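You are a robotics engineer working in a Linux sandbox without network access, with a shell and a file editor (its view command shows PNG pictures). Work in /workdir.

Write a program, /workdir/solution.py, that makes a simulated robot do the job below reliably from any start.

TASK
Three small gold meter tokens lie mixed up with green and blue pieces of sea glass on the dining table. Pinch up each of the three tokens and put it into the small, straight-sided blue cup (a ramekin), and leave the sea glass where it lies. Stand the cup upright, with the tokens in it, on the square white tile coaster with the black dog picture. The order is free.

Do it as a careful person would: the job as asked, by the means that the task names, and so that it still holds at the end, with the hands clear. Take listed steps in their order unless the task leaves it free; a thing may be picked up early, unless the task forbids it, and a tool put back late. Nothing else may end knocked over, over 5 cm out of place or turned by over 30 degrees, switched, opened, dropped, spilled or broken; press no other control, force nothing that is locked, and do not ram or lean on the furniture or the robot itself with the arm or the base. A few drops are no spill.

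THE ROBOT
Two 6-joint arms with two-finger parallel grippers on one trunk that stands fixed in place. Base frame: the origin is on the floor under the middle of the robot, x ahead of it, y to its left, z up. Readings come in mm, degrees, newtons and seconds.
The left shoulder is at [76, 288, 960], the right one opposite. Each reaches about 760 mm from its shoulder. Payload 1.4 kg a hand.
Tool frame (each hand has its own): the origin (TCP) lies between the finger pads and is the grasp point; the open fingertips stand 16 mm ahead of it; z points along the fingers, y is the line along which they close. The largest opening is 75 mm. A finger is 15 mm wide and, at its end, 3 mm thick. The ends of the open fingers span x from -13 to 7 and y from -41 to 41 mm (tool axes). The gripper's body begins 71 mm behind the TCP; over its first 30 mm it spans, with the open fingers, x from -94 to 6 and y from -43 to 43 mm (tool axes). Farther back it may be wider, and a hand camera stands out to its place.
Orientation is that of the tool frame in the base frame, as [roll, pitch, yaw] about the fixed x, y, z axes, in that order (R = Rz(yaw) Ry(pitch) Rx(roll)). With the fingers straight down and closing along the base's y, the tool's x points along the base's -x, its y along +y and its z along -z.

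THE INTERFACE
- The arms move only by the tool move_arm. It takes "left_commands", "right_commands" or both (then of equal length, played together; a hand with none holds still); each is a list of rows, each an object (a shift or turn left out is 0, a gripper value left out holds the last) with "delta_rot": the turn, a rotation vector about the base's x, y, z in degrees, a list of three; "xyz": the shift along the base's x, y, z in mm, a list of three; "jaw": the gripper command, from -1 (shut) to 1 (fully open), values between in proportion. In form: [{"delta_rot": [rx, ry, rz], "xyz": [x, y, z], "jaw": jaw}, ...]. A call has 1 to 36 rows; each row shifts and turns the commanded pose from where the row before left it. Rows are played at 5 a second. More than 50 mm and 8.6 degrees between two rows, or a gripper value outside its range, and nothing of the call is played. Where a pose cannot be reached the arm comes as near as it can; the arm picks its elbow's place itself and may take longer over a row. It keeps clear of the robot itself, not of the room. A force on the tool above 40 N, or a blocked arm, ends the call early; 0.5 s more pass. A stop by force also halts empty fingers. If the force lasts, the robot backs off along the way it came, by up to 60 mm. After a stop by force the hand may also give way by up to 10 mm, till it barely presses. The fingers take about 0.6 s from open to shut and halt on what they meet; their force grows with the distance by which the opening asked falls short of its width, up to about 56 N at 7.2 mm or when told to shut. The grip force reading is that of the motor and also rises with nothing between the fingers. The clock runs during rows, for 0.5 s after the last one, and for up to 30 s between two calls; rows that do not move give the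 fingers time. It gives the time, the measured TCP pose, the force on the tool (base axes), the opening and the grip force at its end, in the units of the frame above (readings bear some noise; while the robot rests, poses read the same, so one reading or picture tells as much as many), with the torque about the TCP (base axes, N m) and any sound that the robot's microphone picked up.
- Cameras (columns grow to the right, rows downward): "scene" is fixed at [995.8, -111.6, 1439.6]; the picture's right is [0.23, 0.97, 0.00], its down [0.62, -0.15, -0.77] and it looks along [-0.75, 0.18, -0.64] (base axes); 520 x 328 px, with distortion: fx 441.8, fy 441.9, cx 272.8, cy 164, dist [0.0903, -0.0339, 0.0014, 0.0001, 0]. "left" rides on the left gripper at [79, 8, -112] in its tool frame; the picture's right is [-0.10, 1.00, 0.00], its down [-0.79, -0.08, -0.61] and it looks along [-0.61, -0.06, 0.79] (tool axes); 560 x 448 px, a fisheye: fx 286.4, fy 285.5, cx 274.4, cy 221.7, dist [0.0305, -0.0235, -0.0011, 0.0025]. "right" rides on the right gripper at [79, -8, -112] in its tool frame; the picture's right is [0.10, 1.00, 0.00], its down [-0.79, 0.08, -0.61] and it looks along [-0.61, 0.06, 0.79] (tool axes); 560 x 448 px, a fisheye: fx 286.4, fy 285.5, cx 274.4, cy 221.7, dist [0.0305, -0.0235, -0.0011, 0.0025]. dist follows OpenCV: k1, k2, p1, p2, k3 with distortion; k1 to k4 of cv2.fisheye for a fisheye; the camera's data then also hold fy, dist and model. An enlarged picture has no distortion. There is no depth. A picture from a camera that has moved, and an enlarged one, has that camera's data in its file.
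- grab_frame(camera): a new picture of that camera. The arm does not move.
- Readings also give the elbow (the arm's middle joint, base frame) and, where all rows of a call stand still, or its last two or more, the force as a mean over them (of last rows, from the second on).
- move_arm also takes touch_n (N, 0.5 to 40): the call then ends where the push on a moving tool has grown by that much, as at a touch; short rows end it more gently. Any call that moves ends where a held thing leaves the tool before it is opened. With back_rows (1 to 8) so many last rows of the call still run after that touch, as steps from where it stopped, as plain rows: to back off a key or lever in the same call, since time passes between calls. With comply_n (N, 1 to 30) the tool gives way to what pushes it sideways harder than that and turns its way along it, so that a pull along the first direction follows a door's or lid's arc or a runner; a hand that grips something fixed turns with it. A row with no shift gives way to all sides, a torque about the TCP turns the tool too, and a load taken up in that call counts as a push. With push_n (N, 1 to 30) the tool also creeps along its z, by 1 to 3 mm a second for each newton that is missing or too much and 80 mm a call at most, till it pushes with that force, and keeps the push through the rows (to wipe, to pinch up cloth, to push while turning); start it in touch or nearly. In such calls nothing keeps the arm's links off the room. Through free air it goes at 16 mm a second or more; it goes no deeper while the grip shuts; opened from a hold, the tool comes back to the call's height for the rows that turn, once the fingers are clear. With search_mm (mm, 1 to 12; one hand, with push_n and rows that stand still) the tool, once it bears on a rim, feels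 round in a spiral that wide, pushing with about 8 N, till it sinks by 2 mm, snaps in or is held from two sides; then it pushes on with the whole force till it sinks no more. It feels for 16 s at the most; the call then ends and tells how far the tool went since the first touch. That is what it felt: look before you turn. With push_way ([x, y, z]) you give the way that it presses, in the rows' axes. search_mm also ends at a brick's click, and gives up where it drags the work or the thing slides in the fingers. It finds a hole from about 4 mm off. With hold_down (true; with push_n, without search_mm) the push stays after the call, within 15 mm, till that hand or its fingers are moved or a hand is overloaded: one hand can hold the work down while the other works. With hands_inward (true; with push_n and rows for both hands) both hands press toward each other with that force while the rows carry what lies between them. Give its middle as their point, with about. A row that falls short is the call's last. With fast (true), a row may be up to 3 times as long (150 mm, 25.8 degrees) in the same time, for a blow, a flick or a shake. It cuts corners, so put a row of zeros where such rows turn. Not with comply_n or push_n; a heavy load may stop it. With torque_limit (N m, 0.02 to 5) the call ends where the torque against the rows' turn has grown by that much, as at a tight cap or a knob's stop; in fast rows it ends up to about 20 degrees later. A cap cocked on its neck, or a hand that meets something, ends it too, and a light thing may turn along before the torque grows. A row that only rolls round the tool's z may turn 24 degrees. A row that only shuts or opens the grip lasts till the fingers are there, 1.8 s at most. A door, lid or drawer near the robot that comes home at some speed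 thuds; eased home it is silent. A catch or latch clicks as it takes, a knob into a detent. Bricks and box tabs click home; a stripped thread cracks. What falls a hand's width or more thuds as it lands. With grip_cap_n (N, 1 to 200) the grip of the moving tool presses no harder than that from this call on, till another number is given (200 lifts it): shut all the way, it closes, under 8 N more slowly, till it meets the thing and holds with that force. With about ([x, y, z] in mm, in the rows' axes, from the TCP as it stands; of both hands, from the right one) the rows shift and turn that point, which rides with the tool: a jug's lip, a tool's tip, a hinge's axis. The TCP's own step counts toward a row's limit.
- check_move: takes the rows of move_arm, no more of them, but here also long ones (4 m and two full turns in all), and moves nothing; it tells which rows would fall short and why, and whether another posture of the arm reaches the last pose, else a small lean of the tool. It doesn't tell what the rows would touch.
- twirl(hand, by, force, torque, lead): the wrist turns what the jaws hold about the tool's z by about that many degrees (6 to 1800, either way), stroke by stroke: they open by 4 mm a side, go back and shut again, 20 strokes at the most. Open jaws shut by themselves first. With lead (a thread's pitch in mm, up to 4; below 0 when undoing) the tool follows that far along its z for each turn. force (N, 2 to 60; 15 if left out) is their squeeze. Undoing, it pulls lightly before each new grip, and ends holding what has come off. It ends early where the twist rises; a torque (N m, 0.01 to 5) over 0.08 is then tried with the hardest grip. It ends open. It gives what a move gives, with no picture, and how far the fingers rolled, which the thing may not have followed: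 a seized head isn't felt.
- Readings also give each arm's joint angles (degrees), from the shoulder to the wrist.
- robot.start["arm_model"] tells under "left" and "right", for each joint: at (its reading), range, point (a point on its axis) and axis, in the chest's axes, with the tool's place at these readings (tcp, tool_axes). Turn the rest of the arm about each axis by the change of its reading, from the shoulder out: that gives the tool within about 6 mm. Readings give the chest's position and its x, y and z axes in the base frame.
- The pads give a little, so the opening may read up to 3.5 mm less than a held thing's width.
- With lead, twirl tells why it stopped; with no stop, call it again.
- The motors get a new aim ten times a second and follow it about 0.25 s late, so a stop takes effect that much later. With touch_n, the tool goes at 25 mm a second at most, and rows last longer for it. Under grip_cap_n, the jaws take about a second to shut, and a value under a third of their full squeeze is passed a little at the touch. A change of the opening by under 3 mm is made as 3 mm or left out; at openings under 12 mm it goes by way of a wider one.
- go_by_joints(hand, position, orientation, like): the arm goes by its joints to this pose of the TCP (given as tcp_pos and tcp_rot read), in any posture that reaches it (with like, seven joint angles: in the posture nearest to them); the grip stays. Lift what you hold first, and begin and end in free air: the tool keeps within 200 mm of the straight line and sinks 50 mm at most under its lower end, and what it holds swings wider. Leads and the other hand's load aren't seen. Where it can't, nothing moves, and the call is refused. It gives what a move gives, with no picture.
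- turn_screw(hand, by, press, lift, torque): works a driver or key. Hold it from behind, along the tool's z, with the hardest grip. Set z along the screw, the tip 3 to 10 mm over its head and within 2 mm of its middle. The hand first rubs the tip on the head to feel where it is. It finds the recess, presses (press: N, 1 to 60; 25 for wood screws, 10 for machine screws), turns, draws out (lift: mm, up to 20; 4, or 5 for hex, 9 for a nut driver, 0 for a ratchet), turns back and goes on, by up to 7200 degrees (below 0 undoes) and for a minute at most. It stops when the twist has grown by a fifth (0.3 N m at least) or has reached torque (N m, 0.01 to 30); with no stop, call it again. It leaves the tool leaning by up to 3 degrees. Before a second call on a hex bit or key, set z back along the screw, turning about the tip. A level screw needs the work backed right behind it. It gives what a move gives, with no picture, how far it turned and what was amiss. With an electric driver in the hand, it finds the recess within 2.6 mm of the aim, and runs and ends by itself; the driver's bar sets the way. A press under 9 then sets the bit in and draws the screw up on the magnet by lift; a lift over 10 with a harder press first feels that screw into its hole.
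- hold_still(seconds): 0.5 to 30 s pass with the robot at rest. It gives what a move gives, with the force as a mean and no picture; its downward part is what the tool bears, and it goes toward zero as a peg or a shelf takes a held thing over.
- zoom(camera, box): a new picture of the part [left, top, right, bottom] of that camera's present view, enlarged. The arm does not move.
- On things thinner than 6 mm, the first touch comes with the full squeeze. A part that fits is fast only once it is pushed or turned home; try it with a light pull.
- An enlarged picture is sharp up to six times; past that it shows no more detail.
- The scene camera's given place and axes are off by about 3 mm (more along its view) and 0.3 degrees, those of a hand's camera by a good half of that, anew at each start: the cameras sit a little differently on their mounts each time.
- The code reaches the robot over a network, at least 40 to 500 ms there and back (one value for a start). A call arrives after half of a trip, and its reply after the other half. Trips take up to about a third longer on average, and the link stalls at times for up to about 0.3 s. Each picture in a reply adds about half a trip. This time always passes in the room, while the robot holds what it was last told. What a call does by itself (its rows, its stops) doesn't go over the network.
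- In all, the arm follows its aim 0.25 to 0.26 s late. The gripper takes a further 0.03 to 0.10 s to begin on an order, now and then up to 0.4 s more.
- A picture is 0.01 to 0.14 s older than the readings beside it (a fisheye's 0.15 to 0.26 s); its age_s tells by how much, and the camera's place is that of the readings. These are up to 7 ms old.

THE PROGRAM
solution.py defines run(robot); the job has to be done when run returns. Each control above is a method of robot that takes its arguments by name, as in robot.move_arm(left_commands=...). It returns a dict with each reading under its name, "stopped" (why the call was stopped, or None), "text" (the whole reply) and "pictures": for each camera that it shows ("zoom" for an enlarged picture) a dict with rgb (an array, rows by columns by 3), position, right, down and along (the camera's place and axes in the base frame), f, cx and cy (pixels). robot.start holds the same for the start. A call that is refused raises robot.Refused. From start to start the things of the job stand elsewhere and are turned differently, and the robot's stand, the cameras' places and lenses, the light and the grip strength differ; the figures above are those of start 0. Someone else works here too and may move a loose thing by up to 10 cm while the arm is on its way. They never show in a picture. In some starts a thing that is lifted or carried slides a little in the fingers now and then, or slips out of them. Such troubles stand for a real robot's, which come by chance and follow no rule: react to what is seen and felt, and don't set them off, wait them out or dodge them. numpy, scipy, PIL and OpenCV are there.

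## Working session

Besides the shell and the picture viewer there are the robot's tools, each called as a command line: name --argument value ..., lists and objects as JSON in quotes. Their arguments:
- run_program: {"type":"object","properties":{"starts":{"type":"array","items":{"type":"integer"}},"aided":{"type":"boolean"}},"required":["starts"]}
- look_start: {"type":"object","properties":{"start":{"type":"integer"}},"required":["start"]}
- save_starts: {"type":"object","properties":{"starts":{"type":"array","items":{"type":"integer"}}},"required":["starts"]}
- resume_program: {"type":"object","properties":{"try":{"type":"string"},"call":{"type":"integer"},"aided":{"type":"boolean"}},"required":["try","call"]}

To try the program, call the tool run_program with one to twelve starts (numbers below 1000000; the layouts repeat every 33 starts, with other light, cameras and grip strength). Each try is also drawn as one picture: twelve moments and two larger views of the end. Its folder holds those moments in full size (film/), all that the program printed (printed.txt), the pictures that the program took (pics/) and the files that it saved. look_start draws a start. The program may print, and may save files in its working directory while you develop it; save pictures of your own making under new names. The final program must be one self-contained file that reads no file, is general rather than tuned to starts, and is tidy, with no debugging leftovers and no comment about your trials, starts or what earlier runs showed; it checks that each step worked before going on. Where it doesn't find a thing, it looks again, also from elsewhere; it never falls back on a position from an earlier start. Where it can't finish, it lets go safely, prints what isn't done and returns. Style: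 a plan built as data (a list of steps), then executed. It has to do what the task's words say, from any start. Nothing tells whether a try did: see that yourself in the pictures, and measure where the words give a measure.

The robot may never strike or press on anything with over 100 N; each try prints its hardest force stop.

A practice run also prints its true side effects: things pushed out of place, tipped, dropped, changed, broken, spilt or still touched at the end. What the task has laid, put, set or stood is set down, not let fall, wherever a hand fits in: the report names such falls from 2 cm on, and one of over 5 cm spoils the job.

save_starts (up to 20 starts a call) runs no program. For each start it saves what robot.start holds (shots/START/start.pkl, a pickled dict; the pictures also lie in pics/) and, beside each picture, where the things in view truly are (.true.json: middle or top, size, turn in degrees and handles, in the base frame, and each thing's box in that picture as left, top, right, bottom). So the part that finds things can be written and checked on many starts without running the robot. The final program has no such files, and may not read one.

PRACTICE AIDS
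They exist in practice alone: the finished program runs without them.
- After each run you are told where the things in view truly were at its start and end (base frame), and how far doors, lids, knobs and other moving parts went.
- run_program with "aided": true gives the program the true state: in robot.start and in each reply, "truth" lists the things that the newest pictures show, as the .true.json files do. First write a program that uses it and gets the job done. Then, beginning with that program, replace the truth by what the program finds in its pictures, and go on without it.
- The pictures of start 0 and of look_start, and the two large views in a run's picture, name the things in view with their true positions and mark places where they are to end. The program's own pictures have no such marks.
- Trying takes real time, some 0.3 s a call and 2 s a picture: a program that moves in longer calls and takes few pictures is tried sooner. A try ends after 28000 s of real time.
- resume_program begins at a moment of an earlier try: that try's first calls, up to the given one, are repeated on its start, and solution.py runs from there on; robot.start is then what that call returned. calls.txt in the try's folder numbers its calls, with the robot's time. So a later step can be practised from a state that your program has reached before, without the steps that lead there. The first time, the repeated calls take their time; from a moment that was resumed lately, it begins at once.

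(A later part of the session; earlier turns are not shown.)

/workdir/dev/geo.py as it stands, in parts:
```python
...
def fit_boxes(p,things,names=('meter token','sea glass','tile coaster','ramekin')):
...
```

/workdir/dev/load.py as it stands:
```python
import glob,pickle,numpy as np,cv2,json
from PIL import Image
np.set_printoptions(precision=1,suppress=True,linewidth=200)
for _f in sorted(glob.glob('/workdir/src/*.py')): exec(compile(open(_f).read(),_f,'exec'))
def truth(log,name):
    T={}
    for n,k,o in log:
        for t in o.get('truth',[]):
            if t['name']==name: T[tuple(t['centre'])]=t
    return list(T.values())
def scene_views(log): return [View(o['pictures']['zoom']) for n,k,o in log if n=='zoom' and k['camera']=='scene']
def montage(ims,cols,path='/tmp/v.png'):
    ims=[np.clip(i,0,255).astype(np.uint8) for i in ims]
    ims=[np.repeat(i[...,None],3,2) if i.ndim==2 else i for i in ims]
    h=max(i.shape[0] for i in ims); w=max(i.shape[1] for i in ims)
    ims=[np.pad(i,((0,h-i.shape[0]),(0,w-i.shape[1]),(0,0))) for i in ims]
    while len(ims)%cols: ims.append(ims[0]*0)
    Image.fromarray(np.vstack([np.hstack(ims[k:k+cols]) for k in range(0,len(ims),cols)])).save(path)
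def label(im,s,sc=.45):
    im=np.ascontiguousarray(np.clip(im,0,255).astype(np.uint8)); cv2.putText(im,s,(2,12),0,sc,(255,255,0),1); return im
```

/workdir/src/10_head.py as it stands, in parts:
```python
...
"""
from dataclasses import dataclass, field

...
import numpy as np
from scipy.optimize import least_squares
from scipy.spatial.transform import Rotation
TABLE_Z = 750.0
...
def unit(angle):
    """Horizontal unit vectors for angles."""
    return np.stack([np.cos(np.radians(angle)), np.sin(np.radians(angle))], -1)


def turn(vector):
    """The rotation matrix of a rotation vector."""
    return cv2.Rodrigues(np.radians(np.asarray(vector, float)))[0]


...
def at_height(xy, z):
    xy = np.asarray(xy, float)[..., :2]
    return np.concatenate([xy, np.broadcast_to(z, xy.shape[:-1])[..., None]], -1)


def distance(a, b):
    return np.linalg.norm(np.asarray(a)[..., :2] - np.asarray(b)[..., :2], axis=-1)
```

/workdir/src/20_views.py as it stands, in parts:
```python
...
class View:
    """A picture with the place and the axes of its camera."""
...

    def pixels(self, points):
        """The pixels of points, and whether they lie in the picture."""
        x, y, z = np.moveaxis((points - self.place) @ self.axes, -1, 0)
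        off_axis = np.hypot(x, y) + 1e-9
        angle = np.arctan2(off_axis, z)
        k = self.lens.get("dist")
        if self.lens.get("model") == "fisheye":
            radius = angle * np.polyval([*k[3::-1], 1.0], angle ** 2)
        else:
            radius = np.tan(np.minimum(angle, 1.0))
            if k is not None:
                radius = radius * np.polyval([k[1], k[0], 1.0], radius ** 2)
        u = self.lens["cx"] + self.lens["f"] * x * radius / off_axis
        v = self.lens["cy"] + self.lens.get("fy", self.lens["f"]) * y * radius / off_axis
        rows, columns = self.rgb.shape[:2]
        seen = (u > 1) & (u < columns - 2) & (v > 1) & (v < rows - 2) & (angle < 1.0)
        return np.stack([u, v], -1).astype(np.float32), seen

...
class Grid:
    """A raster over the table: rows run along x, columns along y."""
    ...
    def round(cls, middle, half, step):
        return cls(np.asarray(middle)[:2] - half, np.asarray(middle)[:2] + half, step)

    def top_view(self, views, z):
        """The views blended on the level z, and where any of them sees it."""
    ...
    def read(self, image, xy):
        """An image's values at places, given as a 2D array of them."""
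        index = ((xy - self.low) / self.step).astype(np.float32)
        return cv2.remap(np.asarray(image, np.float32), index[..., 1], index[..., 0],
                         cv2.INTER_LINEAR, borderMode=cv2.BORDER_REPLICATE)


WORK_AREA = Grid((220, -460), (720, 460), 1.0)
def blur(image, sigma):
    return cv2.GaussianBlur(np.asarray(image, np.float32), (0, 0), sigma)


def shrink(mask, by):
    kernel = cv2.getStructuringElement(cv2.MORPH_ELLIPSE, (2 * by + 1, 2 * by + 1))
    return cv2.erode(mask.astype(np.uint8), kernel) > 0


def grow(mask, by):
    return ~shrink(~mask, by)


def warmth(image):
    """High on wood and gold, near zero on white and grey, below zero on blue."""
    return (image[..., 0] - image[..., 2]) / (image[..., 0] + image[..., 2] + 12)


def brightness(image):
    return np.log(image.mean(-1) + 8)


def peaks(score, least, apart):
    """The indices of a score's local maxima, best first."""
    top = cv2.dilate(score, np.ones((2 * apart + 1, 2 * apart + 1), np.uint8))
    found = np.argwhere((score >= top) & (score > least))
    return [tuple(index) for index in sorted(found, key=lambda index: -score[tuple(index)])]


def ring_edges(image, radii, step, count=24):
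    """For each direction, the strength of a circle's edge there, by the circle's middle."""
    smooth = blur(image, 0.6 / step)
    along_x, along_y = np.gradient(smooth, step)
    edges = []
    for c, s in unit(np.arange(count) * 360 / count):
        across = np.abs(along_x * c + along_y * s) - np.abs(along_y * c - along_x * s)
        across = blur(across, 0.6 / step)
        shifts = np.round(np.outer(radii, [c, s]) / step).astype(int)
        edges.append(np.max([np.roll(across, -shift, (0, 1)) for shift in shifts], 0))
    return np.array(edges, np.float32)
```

```bash
cd /workdir; cat > src/30_find.py <<'EOF'

# ------------------------------------------------------------ finding things

def is_cool(image):
    """Green or blue, as the sea glass and the cup are."""
    return np.maximum(image[..., 1], image[..., 2]) > 1.12 * image[..., 0] + 3


def token_score(image, step):
    """How much each place looks like the middle of a token's rings."""
    light = brightness(image)
    rim = ring_edges(light, np.arange(10.5, 13.1, step), step)
    inner = ring_edges(light, np.arange(5, 9.6, step), step)
    return np.sqrt(np.maximum(rim, 0) * np.maximum(inner, 0)).mean(0)


def find_glass(views, grid):
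    image, seen = grid.top_view(views, TABLE_Z + GLASS_HEIGHT / 2)
    _, _, stats, middles = cv2.connectedComponentsWithStats(
        grow(shrink(is_cool(image) & seen, 3), 3).astype(np.uint8))
    areas = stats[:, cv2.CC_STAT_AREA] * grid.step ** 2
    return [grid.low + middle[::-1] * grid.step
            for middle, area in zip(middles, areas) if 120 < area < 900]
EOF
cat > dev/t3.py <<'EOF'
exec(open('/workdir/dev/load.py').read())
import time
ims=[]
for f in sorted(glob.glob('runs/005*/log.pkl')):
    log=pickle.load(open(f,'rb'))
    V=scene_views(log)
    t0=time.time()
    im,seen=WORK_AREA.top_view(V,TABLE_Z+3)
    sc=token_score(im,1.0)*shrink(seen,14)
    T=np.array([t['centre'] for t in truth(log,'meter token')])
    Gl=np.array([t['centre'] for t in truth(log,'sea glass')])
    out=[]
    for p in peaks(sc,0.0,12)[:7]:
        xy=WORK_AREA.xy[p]; d=distance(T,xy).min()
        out.append('%s%.0f'%('T' if d<6 else 'G' if distance(Gl,xy).min()<8 else '-',sc[p]*1000))
    g=find_glass(V,WORK_AREA)
    print(f[9:-8],out,[round(distance(Gl,x).min(),1) for x in g],round(time.time()-t0,2))
    ims.append(label(sc*2500,f))
montage(ims[:6],2)
EOF
python dev/t3.py
```

```text
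start13 ['-147', '-142', '-135', 'G122', 'T113', '-111', '-97'] [np.float64(5.2), np.float64(7.3), np.float64(8.8)] 0.66
start16 ['-215', '-174', '-144', '-143', 'T134', '-117', '-111'] [np.float64(6.6), np.float64(7.5), np.float64(6.3)] 0.53
start17 ['T162', 'G128', 'G121', '-115', 'G115', '-102', '-97'] [np.float64(4.7), np.float64(5.6), np.float64(5.8)] 0.46
start2 ['-173', 'G162', 'G136', '-131', '-129', 'T126', '-117'] [np.float64(6.1), np.float64(4.4), np.float64(3.8)] 0.44
start20 ['-186', '-182', '-160', '-156', '-138', '-133', '-110'] [np.float64(13.9), np.float64(12.8), np.float64(12.4)] 0.6
start22 ['-158', 'G134', '-132', '-125', '-120', '-111', 'G110'] [np.float64(5.6), np.float64(6.2), np.float64(5.8)] 0.45
start23 ['-249', '-194', '-191', '-181', '-159', '-156', '-151'] [np.float64(10.4), np.float64(8.4), np.float64(9.3)] 0.44
start24 ['-195', 'T184', 'T180', '-120', '-110', 'G99', '-95'] [np.float64(3.8), np.float64(3.6), np.float64(3.6)] 0.45
start30 ['-228', '-164', '-150', '-129', 'G124', '-123', '-118'] [np.float64(6.5), np.float64(6.1), np.float64(6.4)] 0.45
start34 ['-180', '-173', 'G159', '-157', 'T139', 'T138', 'G136'] [np.float64(3.1), np.float64(2.3), np.float64(1.6)] 0.56
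start44 ['-193', 'T193', 'T169', 'G158', 'G137', 'T134', '-132'] [np.float64(2.7), np.float64(3.1), np.float64(3.2)] 0.43
start6 ['T171', 'T159', '-153', '-151', 'T148', '-116', 'G106'] [np.float64(1.8), np.float64(2.3), np.float64(2.3)] 0.44
```

```bash
cd /workdir; python - <<'EOF'
s=open('src/30_find.py').read()
a=s.index('def token_score'); b=s.index('def find_glass')
s=s[:a]+'''def ring_score(image, step, inner, outer, faint=0.02):
    """How well the edges between two radii round each place run in circles, up to 1."""
    down, across = np.gradient(blur(image, 0.5 / step), step)
    edges = (down + 1j * across) ** 2 / (down ** 2 + across ** 2 + faint ** 2)
    reach = np.arange(-int(outer / step), int(outer / step) + 1) * step
    offsets = reach[:, None] + 1j * reach
    band = (np.abs(offsets) >= inner) & (np.abs(offsets) <= outer)
    kernel = band * np.exp(2j * np.angle(offsets)) / band.sum()
    return sum(cv2.filter2D(part(edges).astype(np.float32), -1, part(kernel).astype(np.float32))
               for part in (np.real, np.imag))


'''+s[b:]
open('src/30_find.py','w').write(s)
EOF
cat > dev/t3.py <<'EOF'
exec(open('/workdir/dev/load.py').read())
import time,sys
ims=[]
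for f in sorted(glob.glob('runs/005*/log.pkl')):
    log=pickle.load(open(f,'rb'))
    V=scene_views(log)
    im,seen=WORK_AREA.top_view(V,TABLE_Z+3)
    T=np.array([t['centre'] for t in truth(log,'meter token')])
    Gl=np.array([t['centre'] for t in truth(log,'sea glass')])
    for faint in (0.02,0.05):
        sc=ring_score(brightness(im),1.0,4,13,faint)*shrink(seen,14)
        out=[]
        for p in peaks(sc,0.0,12)[:7]:
            xy=WORK_AREA.xy[p]; d=distance(T,xy).min()
            out.append('%s%.0f'%('T' if d<16 else 'G' if distance(Gl,xy).min()<16 else '-',sc[p]*100))
        print(f[9:-8],faint,' '.join(out))
EOF
python dev/t3.py
```

```text
start13 0.02 G64 G54 G51 T44 T34 T34 -31
start13 0.05 G48 G43 G39 T38 T29 T29 -24
start16 0.02 T66 G58 G56 T52 G49 -45 -37
start16 0.05 T61 T49 G40 G40 G39 -34 T33
start17 0.02 G60 G53 G50 T43 -39 T38 T38
start17 0.05 G47 G42 G39 T39 T33 T31 -24
start2 0.02 G50 G49 G48 T42 T40 -34 -29
start2 0.05 G40 G39 G38 T37 T34 -26 -24
start20 0.02 T59 T53 G50 G50 T50 G49 -33
start20 0.05 T55 T50 T45 G41 G39 G37 -25
start22 0.02 G57 G51 G50 -48 T37 T36 T34
start22 0.05 G46 G42 G41 -36 T33 T32 T30
start23 0.02 T60 G49 G48 G46 T45 T43 -36
start23 0.05 T58 T43 G40 T39 G35 G34 -25
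start24 0.02 T57 G51 T50 G47 T46 -35 G34
start24 0.05 T53 T47 T44 G40 G38 -28 -25
start30 0.02 T57 G46 G44 G42 -40 -37 T35
start30 0.05 T54 G37 G36 G33 T32 T30 -28
start34 0.02 G53 G49 G47 T45 T41 T33 -29
start34 0.05 G42 G40 T38 G38 T36 T28 -23
start44 0.02 T56 G52 T51 G47 T47 G47 -35
start44 0.05 T53 T47 G42 T41 G40 G39 -28
start6 0.02 T48 G46 G45 T43 T37 -32 G30
start6 0.05 T45 T40 G38 G38 T34 G27 -25
```

```bash
cd /workdir; cat > dev/t3.py <<'EOF'
exec(open('/workdir/dev/load.py').read())
import time,sys
A=[];B=[]
for f in sorted(glob.glob('runs/005*/log.pkl')):
    log=pickle.load(open(f,'rb'))
    V=scene_views(log)
    im,seen=WORK_AREA.top_view(V,TABLE_Z+3)
    T=np.array([t['centre'] for t in truth(log,'meter token')])
    Gl=np.array([t['centre'] for t in truth(log,'sea glass')])
    sc=ring_score(brightness(im),1.0,4,13,0.05)*shrink(seen,14)
    for p in peaks(sc,0.22,12)[:9]:
        xy=WORK_AREA.xy[p]; d=distance(T,xy).min()
        if distance(Gl,xy).min()<16: continue
        c=Grid.round(xy,20,0.4).top_view(V,753)[0]
        (A if d<16 else B).append(label(c,'%s %.0f'%(f[14:-8],sc[p]*100)))
while len(A)%12: A.append(A[0]*0)
montage(A+B,12)
EOF
python dev/t3.py
```

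```text
(no output)
```

View /tmp/v.png

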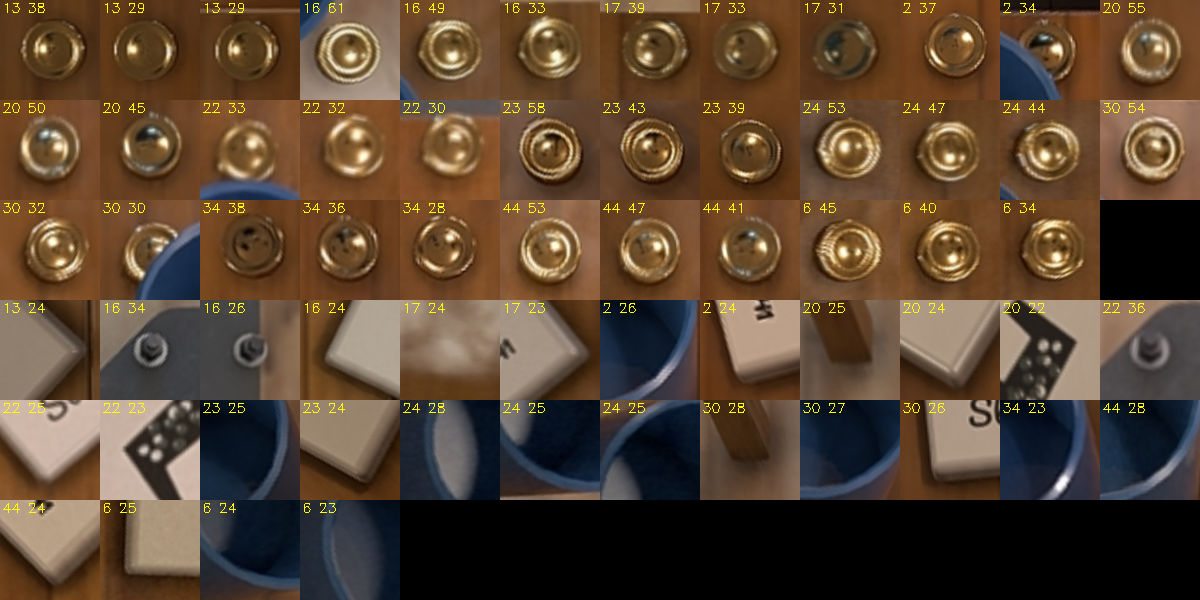

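```bash
cd /workdir; python - <<'EOF'
s=open('src/20_views.py').read()
s=s[:s.index('def ring_edges')].rstrip()+'\n'
open('src/20_views.py','w').write(s)
EOF
cat > src/30_find.py <<'EOF'


# ------------------------------------------------------------ finding things

def is_cool(image):
    """Green or blue, as the sea glass and the cup are."""
    return np.maximum(image[..., 1], image[..., 2]) > 1.12 * image[..., 0] + 3


class Top:
    """A top view of one level, with the edges in it."""

    def __init__(self, views, grid, z, faint=0.05):
        self.grid = grid
        self.image, self.seen = grid.top_view(views, z)
        down, across = np.gradient(blur(np.log(self.image + 8), 0.5 / grid.step), grid.step, axis=(0, 1))
        doubled = ((down + 1j * across) ** 2).mean(-1)
        self.edges = shrink(self.seen, 2) * doubled / (np.abs(doubled) + faint ** 2)

    def offsets(self, reach):
        line = np.arange(-int(reach / self.grid.step), int(reach / self.grid.step) + 1) * self.grid.step
        return line[:, None] + 1j * line

    def share(self, mask, radius):
        """The share of a mask in the disc round each place."""
        disc = np.abs(self.offsets(radius)) <= radius
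        return cv2.filter2D(mask.astype(np.float32), -1, (disc / disc.sum()).astype(np.float32))

    def outline(self, size, inner, outer):
        """How well the edges round each place follow the contours of `size` between two values."""
        down, across = np.gradient(size)
        band = (size >= inner) & (size <= outer)
        kernel = band * np.exp(2j * np.arctan2(across, down)) / band.sum()
        return sum(cv2.filter2D(part(self.edges).astype(np.float32), -1, part(kernel).astype(np.float32),
                                borderType=cv2.BORDER_CONSTANT) for part in (np.real, np.imag))

    def rings(self, inner, outer):
        return self.outline(np.abs(self.offsets(outer + 1)), inner, outer)

    def square(self, angle, inner, outer):
        turned = self.offsets(1.5 * outer) * np.exp(-1j * np.radians(angle))
        return self.outline(np.maximum(np.abs(turned.real), np.abs(turned.imag)), inner, outer)

    def best(self, score):
        index = np.unravel_index(score.argmax(), score.shape)
        return score[index], self.grid.xy[index]


@dataclass
class Edge:
    """The table's near edge."""
    angle: float
    offset: float

    def inside(self, xy):
        """How far places lie in from the edge."""
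        return np.asarray(xy)[..., :2] @ unit(self.angle) - self.offset


@dataclass
class Coaster:
    middle: np.ndarray
    angle: float

    def outside(self, xy):
        """How far places lie out from its sides."""
        sides = (np.asarray(xy)[..., :2] - self.middle) @ unit(np.array([self.angle, self.angle + 90])).T
        return np.abs(sides).max(-1) - COASTER_HALF


def find_edge(views):
    """The long line at which the paler floor gives way to the table's wood."""
    image, seen = WORK_AREA.top_view(views, TABLE_Z)
    slope = np.stack(np.gradient(blur(warmth(image), 1.5)), -1)
    steep = shrink(seen, 6) & (np.linalg.norm(slope, axis=-1) > 0.005)
    places, slope = WORK_AREA.xy[steep], slope[steep] / np.linalg.norm(slope[steep], axis=-1)[:, None]
    lines = []
    for angle in np.arange(-70, 70, 0.5):
        votes, offsets = np.histogram(places[slope @ unit(angle) > 0.95] @ unit(angle), np.arange(0, 600))
        votes = np.convolve(votes, [1, 2, 3, 2, 1], "same")
        lines.append((votes.max(), angle, offsets[votes.argmax()] + 0.5))
    return Edge(*max(lines)[1:])


def find_cup(views, grid, foot_z):
    """The middle of the blue cup's rim, or None."""
    top = Top(views, grid, foot_z + CUP_HEIGHT, 0.03)
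    blue = top.share(is_cool(top.image) & top.seen, CUP_RADIUS)
    score, xy = top.best(top.rings(CUP_RADIUS - CUP_WALL - 1.5, CUP_RADIUS + 1.5) * np.minimum(blue / 0.5, 1))
    LAST["cup"] = score
    return at_height(xy, foot_z) if score > 0.25 else None


def find_coaster(views, grid, angles=np.arange(0, 90, 3)):
    """The square that is paler than the wood, or None."""
    top = Top(views, grid, TABLE_Z + COASTER_HEIGHT - 1, 0.03)
    pale = top.share((warmth(top.image) < 0.33) & top.seen, COASTER_HALF - 4)
    squares = [(*top.best(top.square(angle, COASTER_HALF - 3, COASTER_HALF + 2) * pale), angle)
               for angle in angles]
    score, xy, angle = max(squares, key=lambda square: square[0])
    LAST["coaster"] = score
    return Coaster(xy, angle) if score > 0.25 else None


def find_tokens(views, grid, allowed):
    """The tokens' middles, the clearest first; `allowed` tells where one can lie."""
    top = Top(views, grid, TABLE_Z + TOKEN_HEIGHT)
    score = top.rings(4.5, TOKEN_RADIUS + 1)
    score *= allowed(grid.xy) & (top.share(is_cool(top.image) | ~top.seen, TOKEN_RADIUS) < 0.3)
    LAST["tokens"] = [(score[i], grid.xy[i]) for i in peaks(score, 0.1, int(12 / grid.step))]
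    return [grid.xy[index] for index in peaks(score, 0.27, int(12 / grid.step))]


def find_glass(views, grid):
    image, seen = grid.top_view(views, TABLE_Z + GLASS_HEIGHT / 2)
    _, _, stats, middles = cv2.connectedComponentsWithStats(
        grow(shrink(is_cool(image) & seen, 3), 3).astype(np.uint8))
    areas = stats[:, cv2.CC_STAT_AREA] * grid.step ** 2
    return [grid.low + middle[::-1] * grid.step
            for middle, area in zip(middles, areas) if 120 < area < 900]

LAST = {}
EOF
cat > dev/t3.py <<'EOF'
exec(open('/workdir/dev/load.py').read())
import time,sys
for f in sorted(glob.glob('runs/005*/log.pkl')):
    log=pickle.load(open(f,'rb'))
    V=scene_views(log); t0=time.time()
    T=np.array([t['centre'] for t in truth(log,'meter token')])
    e=find_edge(V); cup=find_cup(V,WORK_AREA,750); co=find_coaster(V,WORK_AREA)
    find_tokens(V,WORK_AREA,lambda xy:(e.inside(xy)>-3)&(co.outside(xy)>0))
    c=truth(log,'ramekin')[0]['centre']; k=truth(log,'tile coaster')[0]
    print(f[14:-8],e.angle,e.offset,'cup %.2f'%LAST['cup'],cup[:2]-c[:2],'co %.2f'%LAST['coaster'],co.middle-k['centre'][:2],round((co.angle-k['yaw']+45)%90-45),
      ' '.join('%s%.0f'%('T' if distance(T,xy).min()<16 else '-',s*100) for s,xy in LAST['tokens'][:5]),[xy-T[distance(T,xy).argmin()][:2] for s,xy in LAST['tokens'][:1]],round(time.time()-t0,1))
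EOF
python dev/t3.py
```

```text
13 -0.5 395.5 cup 0.81 [-6.  5.] co 0.76 [-6.  8.] 1 T43 T35 T35 -23 -20 [array([-6.,  4.])] 1.7
16 0.0 400.5 cup 0.77 [-1.  5.] co 0.79 [0. 5.] -1 T63 T52 T39 -27 -22 [array([-1.,  6.])] 1.7
17 0.0 401.5 cup 0.79 [ 0. -5.] co 0.76 [-1. -5.] 0 T43 T39 T39 -25 -21 [array([ 2., -4.])] 1.7
2 0.0 307.5 cup 0.77 [ 5. -3.] co 0.80 [ 5. -2.] 0 T41 T37 -21 -21 -20 [array([ 6., -3.])] 1.7
20 0.0 417.5 cup 0.81 [15.  5.] co 0.79 [16.  9.] -1 T61 T56 T51 -23 -19 [array([13.,  4.])] 1.7
22 0.0 401.5 cup 0.85 [0. 5.] co 0.85 [0. 6.] -1 T39 T37 T34 -26 -21 [array([0., 7.])] 1.7
23 45.5 187.5 cup 0.75 [-9. -3.] co 0.73 [-10.  -4.] -1 T63 T48 T46 -32 -21 [array([-9., -1.])] 1.7
24 -0.5 351.5 cup 0.80 [ 0. -3.] co 0.77 [-2. -2.] 0 T58 T49 T47 -29 -22 [array([ 1., -5.])] 1.8
30 0.5 446.5 cup 0.81 [-5.  0.] co 0.83 [-5.  1.] 0 T57 T38 T30 -21 -20 [array([-5., -2.])] 1.7
34 0.0 354.5 cup 0.80 [ 2. -1.] co 0.72 [ 2. -1.] -1 T44 T42 T32 -20 -19 [array([4., 0.])] 1.7
44 0.0 452.5 cup 0.76 [ 1. -3.] co 0.78 [-1. -6.] 0 T58 T53 T47 -24 -21 [array([ 1., -2.])] 1.8
6 0.0 402.5 cup 0.76 [1. 1.] co 0.75 [1. 1.] -1 T49 T44 T40 -20 -18 [array([1., 2.])] 1.7
```

```bash
cd /workdir; cat > src/40_align.py <<'EOF'


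# ------------------------------------- aligning hand pictures with the grain

class Grain:
    """The table's wood grain, as the scene camera sees it from above."""

    PATCH = 16
    ROUNDS = ((36, 3, 3.0, 6.0), (10, 1, 0.7, 2.0), (5, 0, 0.3, 1.0))    # reach, slack, degrees, mm
    USUAL_ERROR = np.array([4, 4, 4, 8, 8, 8])

    def __init__(self, views, edge):
        self.on_table = edge.inside(WORK_AREA.xy) > 0
        self.pattern, self.wood = self.extract(*WORK_AREA.top_view(views, TABLE_Z))

    def extract(self, image, seen):
        """The grain without light and shade, and where there is bare wood."""
        red, green, blue = np.moveaxis(blur(image, 1.2), -1, 0)
        wood = shrink(seen & self.on_table & (blue < 0.75 * red) & (red > 1.1 * green) & (red > 25), 3)

        def mean(values, sigma):
            return blur(values * wood, sigma) / (blur(wood, sigma) + 1e-3)

        tint = np.log(np.maximum(image @ [1, 1, -1.5], 8))
        detail = mean(tint, 1.2) - mean(tint, 7)
        detail /= np.sqrt(mean(detail ** 2, 12) + 0.005 ** 2)
        return np.clip(detail, -2.5, 2.5) * wood, wood

    def matches(self, view, reach, slack):
        """Patches of a view's grain: their places, and how well they fit at each shift."""
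        image, seen = WORK_AREA.top_view([view], TABLE_Z)
        near = distance(WORK_AREA.xy, view.place) < max(2.2 * (view.place[2] - TABLE_Z), 280)
        pattern, wood = self.extract(image, seen & near)
        padded, half = np.pad(self.pattern, reach), self.PATCH
        places, fits = [], []
        for i in range(half, wood.shape[0] - half, 2 * half):
            for j in range(half, wood.shape[1] - half, 2 * half):
                patch = np.s_[i - half:i + half, j - half:j + half]
                if wood[patch].mean() > 0.3 and self.wood[patch].mean() > 0.1:
                    round_it = padded[i - half:i + half + 2 * reach, j - half:j + half + 2 * reach]
                    fit = cv2.matchTemplate(round_it, pattern[patch], cv2.TM_CCORR) / (2 * half) ** 2
                    fits.append(blur(cv2.dilate(fit, np.ones((slack, slack))), slack / 2) if slack else fit)
                    places.append(at_height(WORK_AREA.xy[i, j], TABLE_Z))
        return np.array(places), np.array(fits)

    def align(self, view, pivot, error, random):
        """The turn about the pivot and the shift that lay a view's grain on the table's, and the fit."""
        for reach, slack, degrees, mm in self.ROUNDS:
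            moved = view.moved(error, pivot)
            places, fits = self.matches(moved, reach, slack)
            if len(places) < 12:
                return error, 0.0
            rays = (places - moved.place) @ moved.axes
            slopes = np.array([view.moved(error + 0.1 * e, pivot).on_level(rays, TABLE_Z) - places
                               for e in np.eye(6)])[..., :2] / 0.1

            def fit(changes):
                shifts = np.moveaxis(np.tensordot(changes, slopes, 1), -1, 0) + reach
                which = np.broadcast_to(np.arange(len(fits)), shifts.shape[1:])
                return map_coordinates(fits, [which, *shifts], order=1).sum(-1)

            mean, spread = np.zeros(6), np.diag([degrees ** 2] * 3 + [mm ** 2] * 3)
            for count in [100 * reach] + [800] * 13:
                changes = random.multivariate_normal(mean, spread, count)
                merit = fit(changes) - 0.1 * (((error + changes) / self.USUAL_ERROR) ** 2).sum(-1)
                best = changes[np.argsort(-merit)[:60]]
                mean, spread = best.mean(0), np.cov(best.T) + 0.2 * spread
            error = error + mean
        return error, fit(mean[None])[0] / len(places)
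EOF
python - <<'EOF'
s=open('/workdir/src/20_views.py').read()
s=s.replace('''    def pixels(self, points):''','''    def moved(self, error, pivot):
        """This view with its camera turned about a pivot and shifted."""
        view, rotation = copy(self), turn(error[:3])
        view.axes, view.place = rotation @ self.axes, pivot + rotation @ (self.place - pivot) + error[3:]
        return view

    def on_level(self, rays, z):
        """Where rays, given in the camera's axes, meet the level z."""
        rays = rays @ self.axes.T
        return self.place + rays * (z - self.place[2]) / rays[..., 2:]

    def pixels(self, points):''')
open('/workdir/src/20_views.py','w').write(s)
s=open('/workdir/src/10_head.py').read()
s=s.replace('from dataclasses','from copy import copy\nfrom dataclasses').replace('from scipy.optimize import least_squares','from scipy.ndimage import map_coordinates')
open('/workdir/src/10_head.py','w').write(s)
EOF
cat > dev/t4.py <<'EOF'
exec(open('/workdir/dev/load.py').read())
import time,sys
res=[]
for f in sorted(glob.glob('runs/005*/log.pkl')):
    log=pickle.load(open(f,'rb'))
    V=scene_views(log); e=find_edge(V); G=Grain(V,e); rnd=np.random.default_rng(0)
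    T=np.array([t['centre'] for t in truth(log,'meter token')]); c=np.array(truth(log,'ramekin')[0]['centre'])
    co=find_coaster(V,WORK_AREA); cup=find_cup(V,WORK_AREA,750)
    line=[]
    for n,k,o in log:
        if 'left_tcp_pos' in o: last=o
        if n=='grab_frame' and k['camera']!='scene':
            h=k['camera']; v=View(o['pictures'][h]); p=np.array(last[h+'_tcp_pos']); t0=time.time()
            err,fit=G.align(v,p,np.zeros(6),rnd)
            res.append((f,h,p,err,fit,v.moved(err,p),e,co,cup,T))
            line.append('%s%.0f:%.1f,%.1f,z%.0f'%(h[0],fit*100,err[0],err[1],err[5]))
    print(f[14:-8],' '.join(line),round(time.time()-t0,2))
pickle.dump(res,open('/tmp/al.pkl','wb'))
EOF
python dev/t4.py
```

```text
13 l51:0.9,2.9,z-5 l48:0.9,2.9,z-5 r43:-1.0,1.1,z-8 r40:-1.1,1.2,z-7 r44:-0.4,0.9,z-8 r40:-0.8,1.3,z-8 r36:-0.8,1.1,z-7 r33:0.3,0.9,z-7 0.42
16 l34:0.7,0.5,z-0 l37:0.9,0.6,z1 l37:1.1,0.8,z-0 l49:0.9,0.8,z-0 l47:0.9,0.7,z0 r42:-1.6,-0.7,z-1 r46:-1.7,-0.9,z-2 r41:-1.2,-0.2,z-3 0.35
17 l45:-1.3,0.8,z-1 l47:-1.2,0.8,z-1 l51:-1.3,0.5,z-1 l51:-1.4,0.6,z-1 r49:1.4,2.8,z-5 r46:0.8,2.8,z-4 r45:0.9,2.5,z-4 r40:1.8,2.1,z-1 0.49
2 r35:0.0,-0.3,z-1 r32:-0.1,-0.1,z-0 r49:-0.3,-0.5,z-3 r29:0.0,-0.2,z-2 r25:-0.3,0.0,z-0 r54:-0.4,-0.2,z-3 r53:-0.4,-0.2,z-3 r32:0.1,-0.1,z-2 0.5
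20 l49:0.2,1.2,z-1 l48:0.2,1.2,z-1 l49:-0.5,1.5,z-1 l45:-0.4,1.8,z-1 r35:-1.4,1.4,z-6 r51:-2.4,3.4,z-19 r45:-1.3,1.4,z-7 r24:0.9,1.4,z-11 0.42
22 l53:-0.4,1.8,z-2 l55:-0.4,1.9,z-2 l46:-0.5,1.4,z-3 l44:-0.5,1.4,z-3 r8:2.4,5.0,z6 r49:1.7,1.4,z12 r50:-0.2,4.1,z-0 r50:1.8,3.9,z-1 0.51
23 l27:-0.6,-2.5,z7 l28:-0.6,-2.5,z7 l34:-0.8,-1.9,z8 l36:-0.6,-1.9,z8 r11:-6.3,8.2,z3 r47:-2.6,3.1,z-8 r43:-2.5,1.9,z-7 r38:-2.0,2.8,z-4 0.43
24 l43:0.8,-1.0,z0 l44:0.5,-1.2,z0 l38:0.2,-0.6,z0 l39:0.2,-0.7,z0 r42:-0.3,-2.5,z-1 r43:-0.3,-2.5,z-0 r45:-0.5,-2.2,z-2 r36:-0.9,-2.0,z-2 0.46
30 l46:2.9,3.0,z-10 l45:2.4,2.0,z-2 l48:2.3,1.9,z-2 l51:1.3,2.2,z0 l50:1.2,2.1,z0 r36:-0.5,0.2,z-4 r39:-0.5,0.2,z-5 r38:-0.2,0.6,z-4 0.4
34 l49:-0.0,-0.7,z-1 l48:-0.0,-0.6,z0 l54:0.4,-1.2,z-2 l51:0.4,-1.2,z-2 r48:1.2,-2.6,z6 r51:1.2,-2.7,z6 r51:1.7,-2.4,z5 r36:0.8,-2.5,z7 0.44
44 l26:1.6,-0.9,z1 l21:1.7,-0.5,z-1 l38:1.8,-0.8,z0 l47:1.4,0.1,z0 l44:1.3,0.1,z0 l35:1.4,-0.4,z0 l34:1.5,0.0,z1 r36:-1.6,1.0,z1 0.48
6 l33:2.1,6.2,z-23 l49:1.7,3.9,z-7 r32:-1.7,-1.9,z-2 r29:-1.5,-2.3,z-2 r46:-2.2,-1.4,z1 r29:-2.2,-1.1,z2 r35:-1.9,-2.0,z0 r36:-1.4,-1.6,z-3 0.37
```

```bash
cd /workdir; cat > dev/t5.py <<'EOF'
exec(open('/workdir/dev/load.py').read())
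import sys; sys.path.insert(0,'dev'); import geo
res=pickle.load(open('/tmp/al.pkl','rb')); i=0; out=[]
for f in sorted(glob.glob('runs/005*/log.pkl')):
    log=pickle.load(open(f,'rb'))
    for n,k,o in log:
        if 'left_tcp_pos' in o: last=o
        if n=='grab_frame' and k['camera']!='scene':
            h=k['camera']; pic=o['pictures'][h]; r=res[i]; i+=1; p=r[2]
            x,rms,m=geo.fit_boxes(pic,o['truth'])
            D=turn(x[:3]); t0=np.array(pic['position']); sh=t0+x[3:]-(p+D@(t0-p))
            tr=np.r_[x[:3],sh]; d=r[3]-tr; out.append(np.r_[d,rms,m,r[4]])
            if abs(d[0])>1.2 or abs(d[1])>1.2 or abs(d[5])>6: print(f[14:-8],h,p,'fit %.2f'%r[4],r[3],'true',tr,'rms %.1f'%rms,m,'elbow',last[h+'_joint angles'][3])
out=np.array(out); print(np.median(np.abs(out),0), np.percentile(np.abs(out),90,axis=0))
EOF
python dev/t5.py
```

```text
Traceback (most recent call last):
  File "/workdir/dev/t5.py", line 10, in <module>
    x,rms,m=geo.fit_boxes(pic,o['truth'])
            ~~~~~~~~~~~~~^^^^^^^^^^^^^^^^
  File "/workdir/dev/geo.py", line 39, in fit_boxes
    r=least_squares(res,np.zeros(6),loss='soft_l1')
  File "/workdir/dev/geo.py", line 38, in res
    return np.r_[np.concatenate(out),x[3:]*0.01]
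                 ~~~~~~~~~~~~~~^^^^^
ValueError: need at least one array to concatenate
```

```bash
cd /workdir; sed -i "s/x,rms,m=geo.fit_boxes(pic,o\['truth'\])/if sum('box' in t and t['name'] in ('meter token','sea glass','tile coaster','ramekin') for t in o['truth'])<3: print('few',f,h,p,[(t['name'],list(t)) for t in o['truth']][:1]); continue\n            x,rms,m=geo.fit_boxes(pic,o['truth'])/" dev/t5.py; python dev/t5.py | head -40 | cut -c1-250
```

```text
few runs/005_start13/log.pkl left [426.8  57.2 854. ] [('meter token', ['name', 'centre', 'size', 'yaw', 'tilt', 'foot_top_z'])]
few runs/005_start13/log.pkl left [427.2  55.3 830.9] [('meter token', ['name', 'centre', 'size', 'yaw', 'tilt', 'foot_top_z'])]
few runs/005_start13/log.pkl right [414.5  -1.1 853.6] [('meter token', ['name', 'centre', 'size', 'yaw', 'tilt', 'foot_top_z'])]
few runs/005_start13/log.pkl right [416.7   0.4 831.6] [('meter token', ['name', 'centre', 'size', 'yaw', 'tilt', 'foot_top_z'])]
few runs/005_start13/log.pkl right [ 514.9 -126.4  851.3] [('meter token', ['name', 'centre', 'size', 'yaw', 'tilt', 'foot_top_z'])]
few runs/005_start13/log.pkl right [432.8 -49.9 844.6] [('meter token', ['name', 'centre', 'size', 'yaw', 'tilt', 'foot_top_z'])]
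few runs/005_start13/log.pkl right [436.6 -47.9 830.4] [('meter token', ['name', 'centre', 'size', 'yaw', 'tilt', 'foot_top_z'])]
few runs/005_start13/log.pkl right [ 487.2 -292.4  852.9] [('meter token', ['name', 'centre', 'size', 'yaw', 'tilt', 'foot_top_z'])]
few runs/005_start16/log.pkl left [455.7  97.  853. ] [('meter token', ['name', 'centre', 'size', 'yaw', 'tilt', 'foot_top_z'])]
few runs/005_start16/log.pkl left [458.1  94.8 830.3] [('meter token', ['name', 'centre', 'size', 'yaw', 'tilt', 'foot_top_z'])]
few runs/005_start16/log.pkl left [506.7  18.5 855. ] [('meter token', ['name', 'centre', 'size', 'yaw', 'tilt', 'foot_top_z'])]
few runs/005_start16/log.pkl left [536.3  89.6 842.2] [('meter token', ['name', 'centre', 'size', 'yaw', 'tilt', 'foot_top_z'])]
few runs/005_start16/log.pkl left [540.1  87.7 828.1] [('meter token', ['name', 'centre', 'size', 'yaw', 'tilt', 'foot_top_z'])]
few runs/005_start16/log.pkl right [421.3 -14.7 854.5] [('meter token', ['name', 'centre', 'size', 'yaw', 'tilt', 'foot_top_z'])]
few runs/005_start16/log.pkl right [422.5 -14.  832.8] [('meter token', ['name', 'centre', 'size', 'yaw', 'tilt', 'foot_top_z'])]
few runs/005_start16/log.pkl right [ 448.6 -140.2  843.7] [('meter token', ['name', 'centre', 'size', 'yaw', 'tilt', 'foot_top_z'])]
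few runs/005_start17/log.pkl left [518.7  33.1 853.9] [('meter token', ['name', 'centre', 'size', 'yaw', 'tilt', 'foot_top_z'])]
few runs/005_start17/log.pkl left [521.   31.4 832.7] [('meter token', ['name', 'centre', 'size', 'yaw', 'tilt', 'foot_top_z'])]
few runs/005_start17/log.pkl left [477.2  34.  843.1] [('meter token', ['name', 'centre', 'size', 'yaw', 'tilt', 'foot_top_z'])]
few runs/005_start17/log.pkl left [478.7  32.6 829.4] [('meter token', ['name', 'centre', 'size', 'yaw', 'tilt', 'foot_top_z'])]
few runs/005_start17/log.pkl right [515.4 -44.8 854.8] [('meter token', ['name', 'centre', 'size', 'yaw', 'tilt', 'foot_top_z'])]
few runs/005_start17/log.pkl right [418.7 -77.  843.1] [('meter token', ['name', 'centre', 'size', 'yaw', 'tilt', 'foot_top_z'])]
few runs/005_start17/log.pkl right [421.4 -74.7 831.5] [('meter token', ['name', 'centre', 'size', 'yaw', 'tilt', 'foot_top_z'])]
few runs/005_start17/log.pkl right [ 482.7 -225.3  856.4] [('meter token', ['name', 'centre', 'size', 'yaw', 'tilt', 'foot_top_z'])]
few runs/005_start2/log.pkl right [311.9 -64.3 849.2] [('meter token', ['name', 'centre', 'size', 'yaw', 'tilt', 'foot_top_z'])]
few runs/005_start2/log.pkl right [315.3 -60.6 827.8] [('meter token', ['name', 'centre', 'size', 'yaw', 'tilt', 'foot_top_z'])]
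few runs/005_start2/log.pkl right [388.  -47.9 854.9] [('meter token', ['name', 'centre', 'size', 'yaw', 'tilt', 'foot_top_z'])]
few runs/005_start2/log.pkl right [321.4 -12.6 853.5] [('meter token', ['name', 'centre', 'size', 'yaw', 'tilt', 'foot_top_z'])]
few runs/005_start2/log.pkl right [320.2 -13.3 829.7] [('meter token', ['name', 'centre', 'size', 'yaw', 'tilt', 'foot_top_z'])]
few runs/005_start2/log.pkl right [498.  -14.3 856.3] [('meter token', ['name', 'centre', 'size', 'yaw', 'tilt', 'foot_top_z'])]
few runs/005_start2/log.pkl right [498.5 -14.3 832.2] [('meter token', ['name', 'centre', 'size', 'yaw', 'tilt', 'foot_top_z'])]
few runs/005_start2/log.pkl right [ 370.4 -288.9  849.1] [('meter token', ['name', 'centre', 'size', 'yaw', 'tilt', 'foot_top_z'])]
few runs/005_start20/log.pkl left [448.3  46.4 852.5] [('meter token', ['name', 'centre', 'size', 'yaw', 'tilt', 'foot_top_z'])]
few runs/005_start20/log.pkl left [451.7  44.  829.5] [('meter token', ['name', 'centre', 'size', 'yaw', 'tilt', 'foot_top_z'])]
few runs/005_start20/log.pkl left [507.   80.5 856.2] [('meter token', ['name', 'centre', 'size', 'yaw', 'tilt', 'foot_top_z'])]
few runs/005_start20/log.pkl left [507.5  80.8 831. ] [('meter token', ['name', 'centre', 'size', 'yaw', 'tilt', 'foot_top_z'])]
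few runs/005_start20/log.pkl right [465.5 -68.3 855.5] [('meter token', ['name', 'centre', 'size', 'yaw', 'tilt', 'foot_top_z'])]
few runs/005_start20/log.pkl right [561.4 -53.1 858.1] [('meter token', ['name', 'centre', 'size', 'yaw', 'tilt', 'foot_top_z'])]
few runs/005_start20/log.pkl right [558.5 -55.  814.8] [('meter token', ['name', 'centre', 'size', 'yaw', 'tilt', 'foot_top_z'])]
few runs/005_start20/log.pkl right [ 466.1 -321.9  837.8] [('meter token', ['name', 'centre', 'size', 'yaw', 'tilt', 'foot_top_z'])]
numpy/_core/fromnumeric.py:3860: RuntimeWarning: Mean of empty slice.
  return _methods._mean(a, axis=axis, dtype=dtype,
numpy/_core/_methods.py:144: RuntimeWarning: invalid value encountered in scalar divide
  ret = ret.dtype.type(ret / rcount)
Traceback (most recent call last):
  File "/workdir/dev/t5.py", line 15, in <module>
    out=np.array(out); print(np.median(np.abs(out),0), np.percentile(np.abs(out),90,axis=0))
                                                       ~~~~~~~~~~~~~^^^^^^^^^^^^^^^^^^^^^^^
IndexError: index -1 is out of bounds for axis 0 with size 0
```

```bash
cd /workdir; cat > dev/t5.py <<'EOF'
exec(open('/workdir/dev/load.py').read())
res=pickle.load(open('/tmp/al.pkl','rb')); Ts=[];Fs=[];C=[];K=[]
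for f,h,p,err,fit,v,e,co,cup,T in res:
    if fit<0.15: continue
    g=Grid.round(p,150,1.0)
    find_tokens([v],g,lambda xy:(e.inside(xy)>-8)&(co.outside(xy)>0))
    tt=[(s,xy) for s,xy in LAST['tokens'] if distance(T,xy).min()<25 and s>0.15]
    own=T[distance(T,p).argmin()]
    seenT=[max([s for s,xy in tt if distance(t,xy)<25],default=0) for t in T if distance(t,p)<25]
    Ts+=seenT; fa=max([s for s,xy in LAST['tokens'] if distance(T,xy).min()>=25],default=0); Fs.append(fa)
    c=find_cup([v],g,750)
    if distance(cup,p)<100: C.append(LAST['cup'])
    if distance(co.middle,p)<100: find_coaster([v],g); K.append(LAST['coaster'])
    if abs(err[5])>9 or min(seenT,default=1)<0.3 or fa>0.3:
        print(f[14:-8],h,p,err,'%.2f'%fit,np.round(seenT,2).tolist(),'false %.2f'%fa,[xy-T[distance(T,xy).argmin()][:2] for s,xy in tt if s>0.27],None if c is None else (c-cup)[:2])
np.set_printoptions(precision=2)
for n,a in(('tok',Ts),('false',Fs),('cup',C),('co',K)): print(n,np.percentile(a,[0,5,25,50,75,95,100]))
EOF
python dev/t5.py | cut -c1-250
```

```text
20 right [561.4 -53.1 858.1] [ -2.4   3.4  -0.1   4.5   0.6 -19.2] 0.51 [0.3499999940395355] false 0.15 [array([12.4,  1.9]), array([ 8.4, -0.1]), array([9.4, 4.9])] [-2.6 -0.1]
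20 right [ 466.1 -321.9  837.8] [  0.9   1.4  -0.8  17.3  14.2 -10.6] 0.24 [] false 0.25 [] None
22 right [444.1 -35.6 830.2] [ 1.7  1.4 -3.7  3.1  2.9 11.9] 0.49 [0.5099999904632568] false 0.19 [array([-2.9,  4.4]), array([-3.9,  6.4]), array([-4.9,  3.4])] [-3.9  0.4]
23 left [371.   40.4 854.4] [ -0.8  -1.9  -2.  -12.8  -3.2   8. ] 0.34 [0.28999999165534973] false 0.19 [array([-13. ,  -0.6]), array([-11. ,  -1.6])] [-1.   0.4]
23 left [369.7  41.4 829.4] [ -0.6  -1.9  -2.1 -12.6  -3.8   7.7] 0.36 [0.28999999165534973] false 0.21 [array([-12.3,  -0.6]), array([-12.3,  -0.6])] [-0.3  0.4]
30 left [557.6  27.4 843.1] [  2.9   3.    0.3 -13.3  12.4 -10.4] 0.46 [] false 0.19 [array([-7.4,  1.4])] [-2.4  0.4]
34 right [ 477.8 -146.5  854.6] [ 1.2 -2.6 -2.5 -4.3  0.9  6.3] 0.48 [0.30000001192092896] false 0.17 [array([-0.2, -1.5])] [-1.2 -0.5]
6 left [582.2 152.8 865.6] [  2.1   6.2   2.2  -2.4  11.7 -23.1] 0.33 [0.3400000035762787] false 0.16 [array([24.2,  3.8])] None
tok [0.29 0.31 0.37 0.42 0.48 0.6  0.65]
false [0.12 0.14 0.16 0.18 0.2  0.25 0.27]
cup [0.31 0.44 0.57 0.72 0.78 0.83 0.85]
co [0.68 0.69 0.75 0.79 0.83 0.85 0.86]
```

```bash
cd /workdir; cat > dev/t6.py <<'EOF'
exec(open('/workdir/dev/load.py').read())
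res=pickle.load(open('/tmp/al.pkl','rb')); data=[]
for f in sorted(glob.glob('runs/005*/log.pkl')):
    log=pickle.load(open(f,'rb')); V=scene_views(log); r=[x for x in res if x[0]==f][0]
    data.append(('s',V,WORK_AREA,r[6],r[7],r[9],None))
for f,h,p,err,fit,v,e,co,cup,T in res[::2]:
    if fit>0.2: data.append(('h',[v],Grid.round(p,150,1.0),e,co,T,p))
def quad(top,a,b):
    o=top.offsets(b+1); r=np.abs(o); out=[]
    for k in range(6):
        band=(r>=a)&(r<=b)&(np.real(o*np.exp(-1j*k*np.pi/3))>0.5*r)
        ker=band*np.exp(2j*np.angle(o))/band.sum()
        out.append(sum(cv2.filter2D(part(top.edges).astype(np.float32),-1,part(ker).astype(np.float32)) for part in(np.real,np.imag)))
    return np.array(out)
M={}
for kind,V,g,e,co,T,p in data:
    for faint in (0.05,0.09):
        top=Top(V,g,753,faint); ok=(e.inside(g.xy)>-8)&(co.outside(g.xy)>0)&(top.share(is_cool(top.image)|~top.seen,12.3)<0.3)
        a=top.rings(4.5,13.3); i=np.maximum(top.rings(4,9),0); o=np.maximum(top.rings(9,13.3),0); busy=top.share(np.abs(top.edges),12)
        q=quad(top,4.5,13.3)
        for name,s in dict(a=a,geo=np.sqrt(i*o),busy=a*busy,q=np.sort(q,0)[:3].mean(0),qb=np.sort(q,0)[:3].mean(0)*busy).items():
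            s=(s*ok).astype(np.float32); pk=[(s[k],g.xy[k]) for k in peaks(s,0.01,12)[:12]]
            m=M.setdefault((kind,faint,name),([],[]))
            m[0].extend(max([x for x,xy in pk if distance(t,xy)<25],default=0) for t in T if p is None or distance(t,p)<25)
            m[1].append(max([x for x,xy in pk if distance(T,xy).min()>=25],default=0))
for k,(t,f) in M.items(): print(k,(np.sort(t)[:7]*100).astype(int),int(np.median(t)*100),(np.sort(f)[::-1][:4]*100).astype(int))
EOF
python dev/t6.py | cut -c1-250
```

```text
('s', 0.05, 'a') [18 29 32 34 34 35 36] 43 [31 28 26 26]
('s', 0.05, 'geo') [17 26 28 28 28 28 28] 38 [32 27 25 25]
('s', 0.05, 'busy') [ 8 21 22 23 24 26 26] 34 [23 17 14 13]
('s', 0.05, 'q') [ 0 23 24 29 29 30 30] 39 [18 17 17 17]
('s', 0.05, 'qb') [ 4 17 18 18 19 22 22] 30 [12  9  8  7]
('s', 0.09, 'a') [15 25 28 28 28 29 29] 37 [24 22 21 21]
('s', 0.09, 'geo') [14 22 22 23 23 23 24] 32 [22 21 21 18]
('s', 0.09, 'busy') [ 4 13 14 16 16 16 18] 24 [11 10  9  8]
('s', 0.09, 'q') [ 0 20 21 22 22 23 23] 32 [15 13 12 12]
('s', 0.09, 'qb') [ 1 10 11 12 12 13 13] 21 [6 5 5 3]
('h', 0.05, 'a') [28 29 30 30 31 33 34] 39 [26 25 23 23]
('h', 0.05, 'geo') [22 24 26 27 28 29 32] 36 [26 24 23 21]
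('h', 0.05, 'busy') [18 19 21 21 21 24 24] 28 [18 17 14 11]
('h', 0.05, 'q') [23 26 26 27 29 29 30] 35 [21 19 19 18]
('h', 0.05, 'qb') [15 16 17 18 20 21 21] 25 [11  9  8  8]
('h', 0.09, 'a') [22 22 23 23 26 26 27] 31 [20 17 15 15]
('h', 0.09, 'geo') [18 18 19 19 21 22 26] 29 [19 14 14 13]
('h', 0.09, 'busy') [10 11 12 12 13 14 14] 18 [10 10  9  5]
('h', 0.09, 'q') [17 18 19 20 22 22 22] 26 [11 11 10 10]
('h', 0.09, 'qb') [ 8  8 10 10 12 12 12] 15 [6 5 3 2]
```

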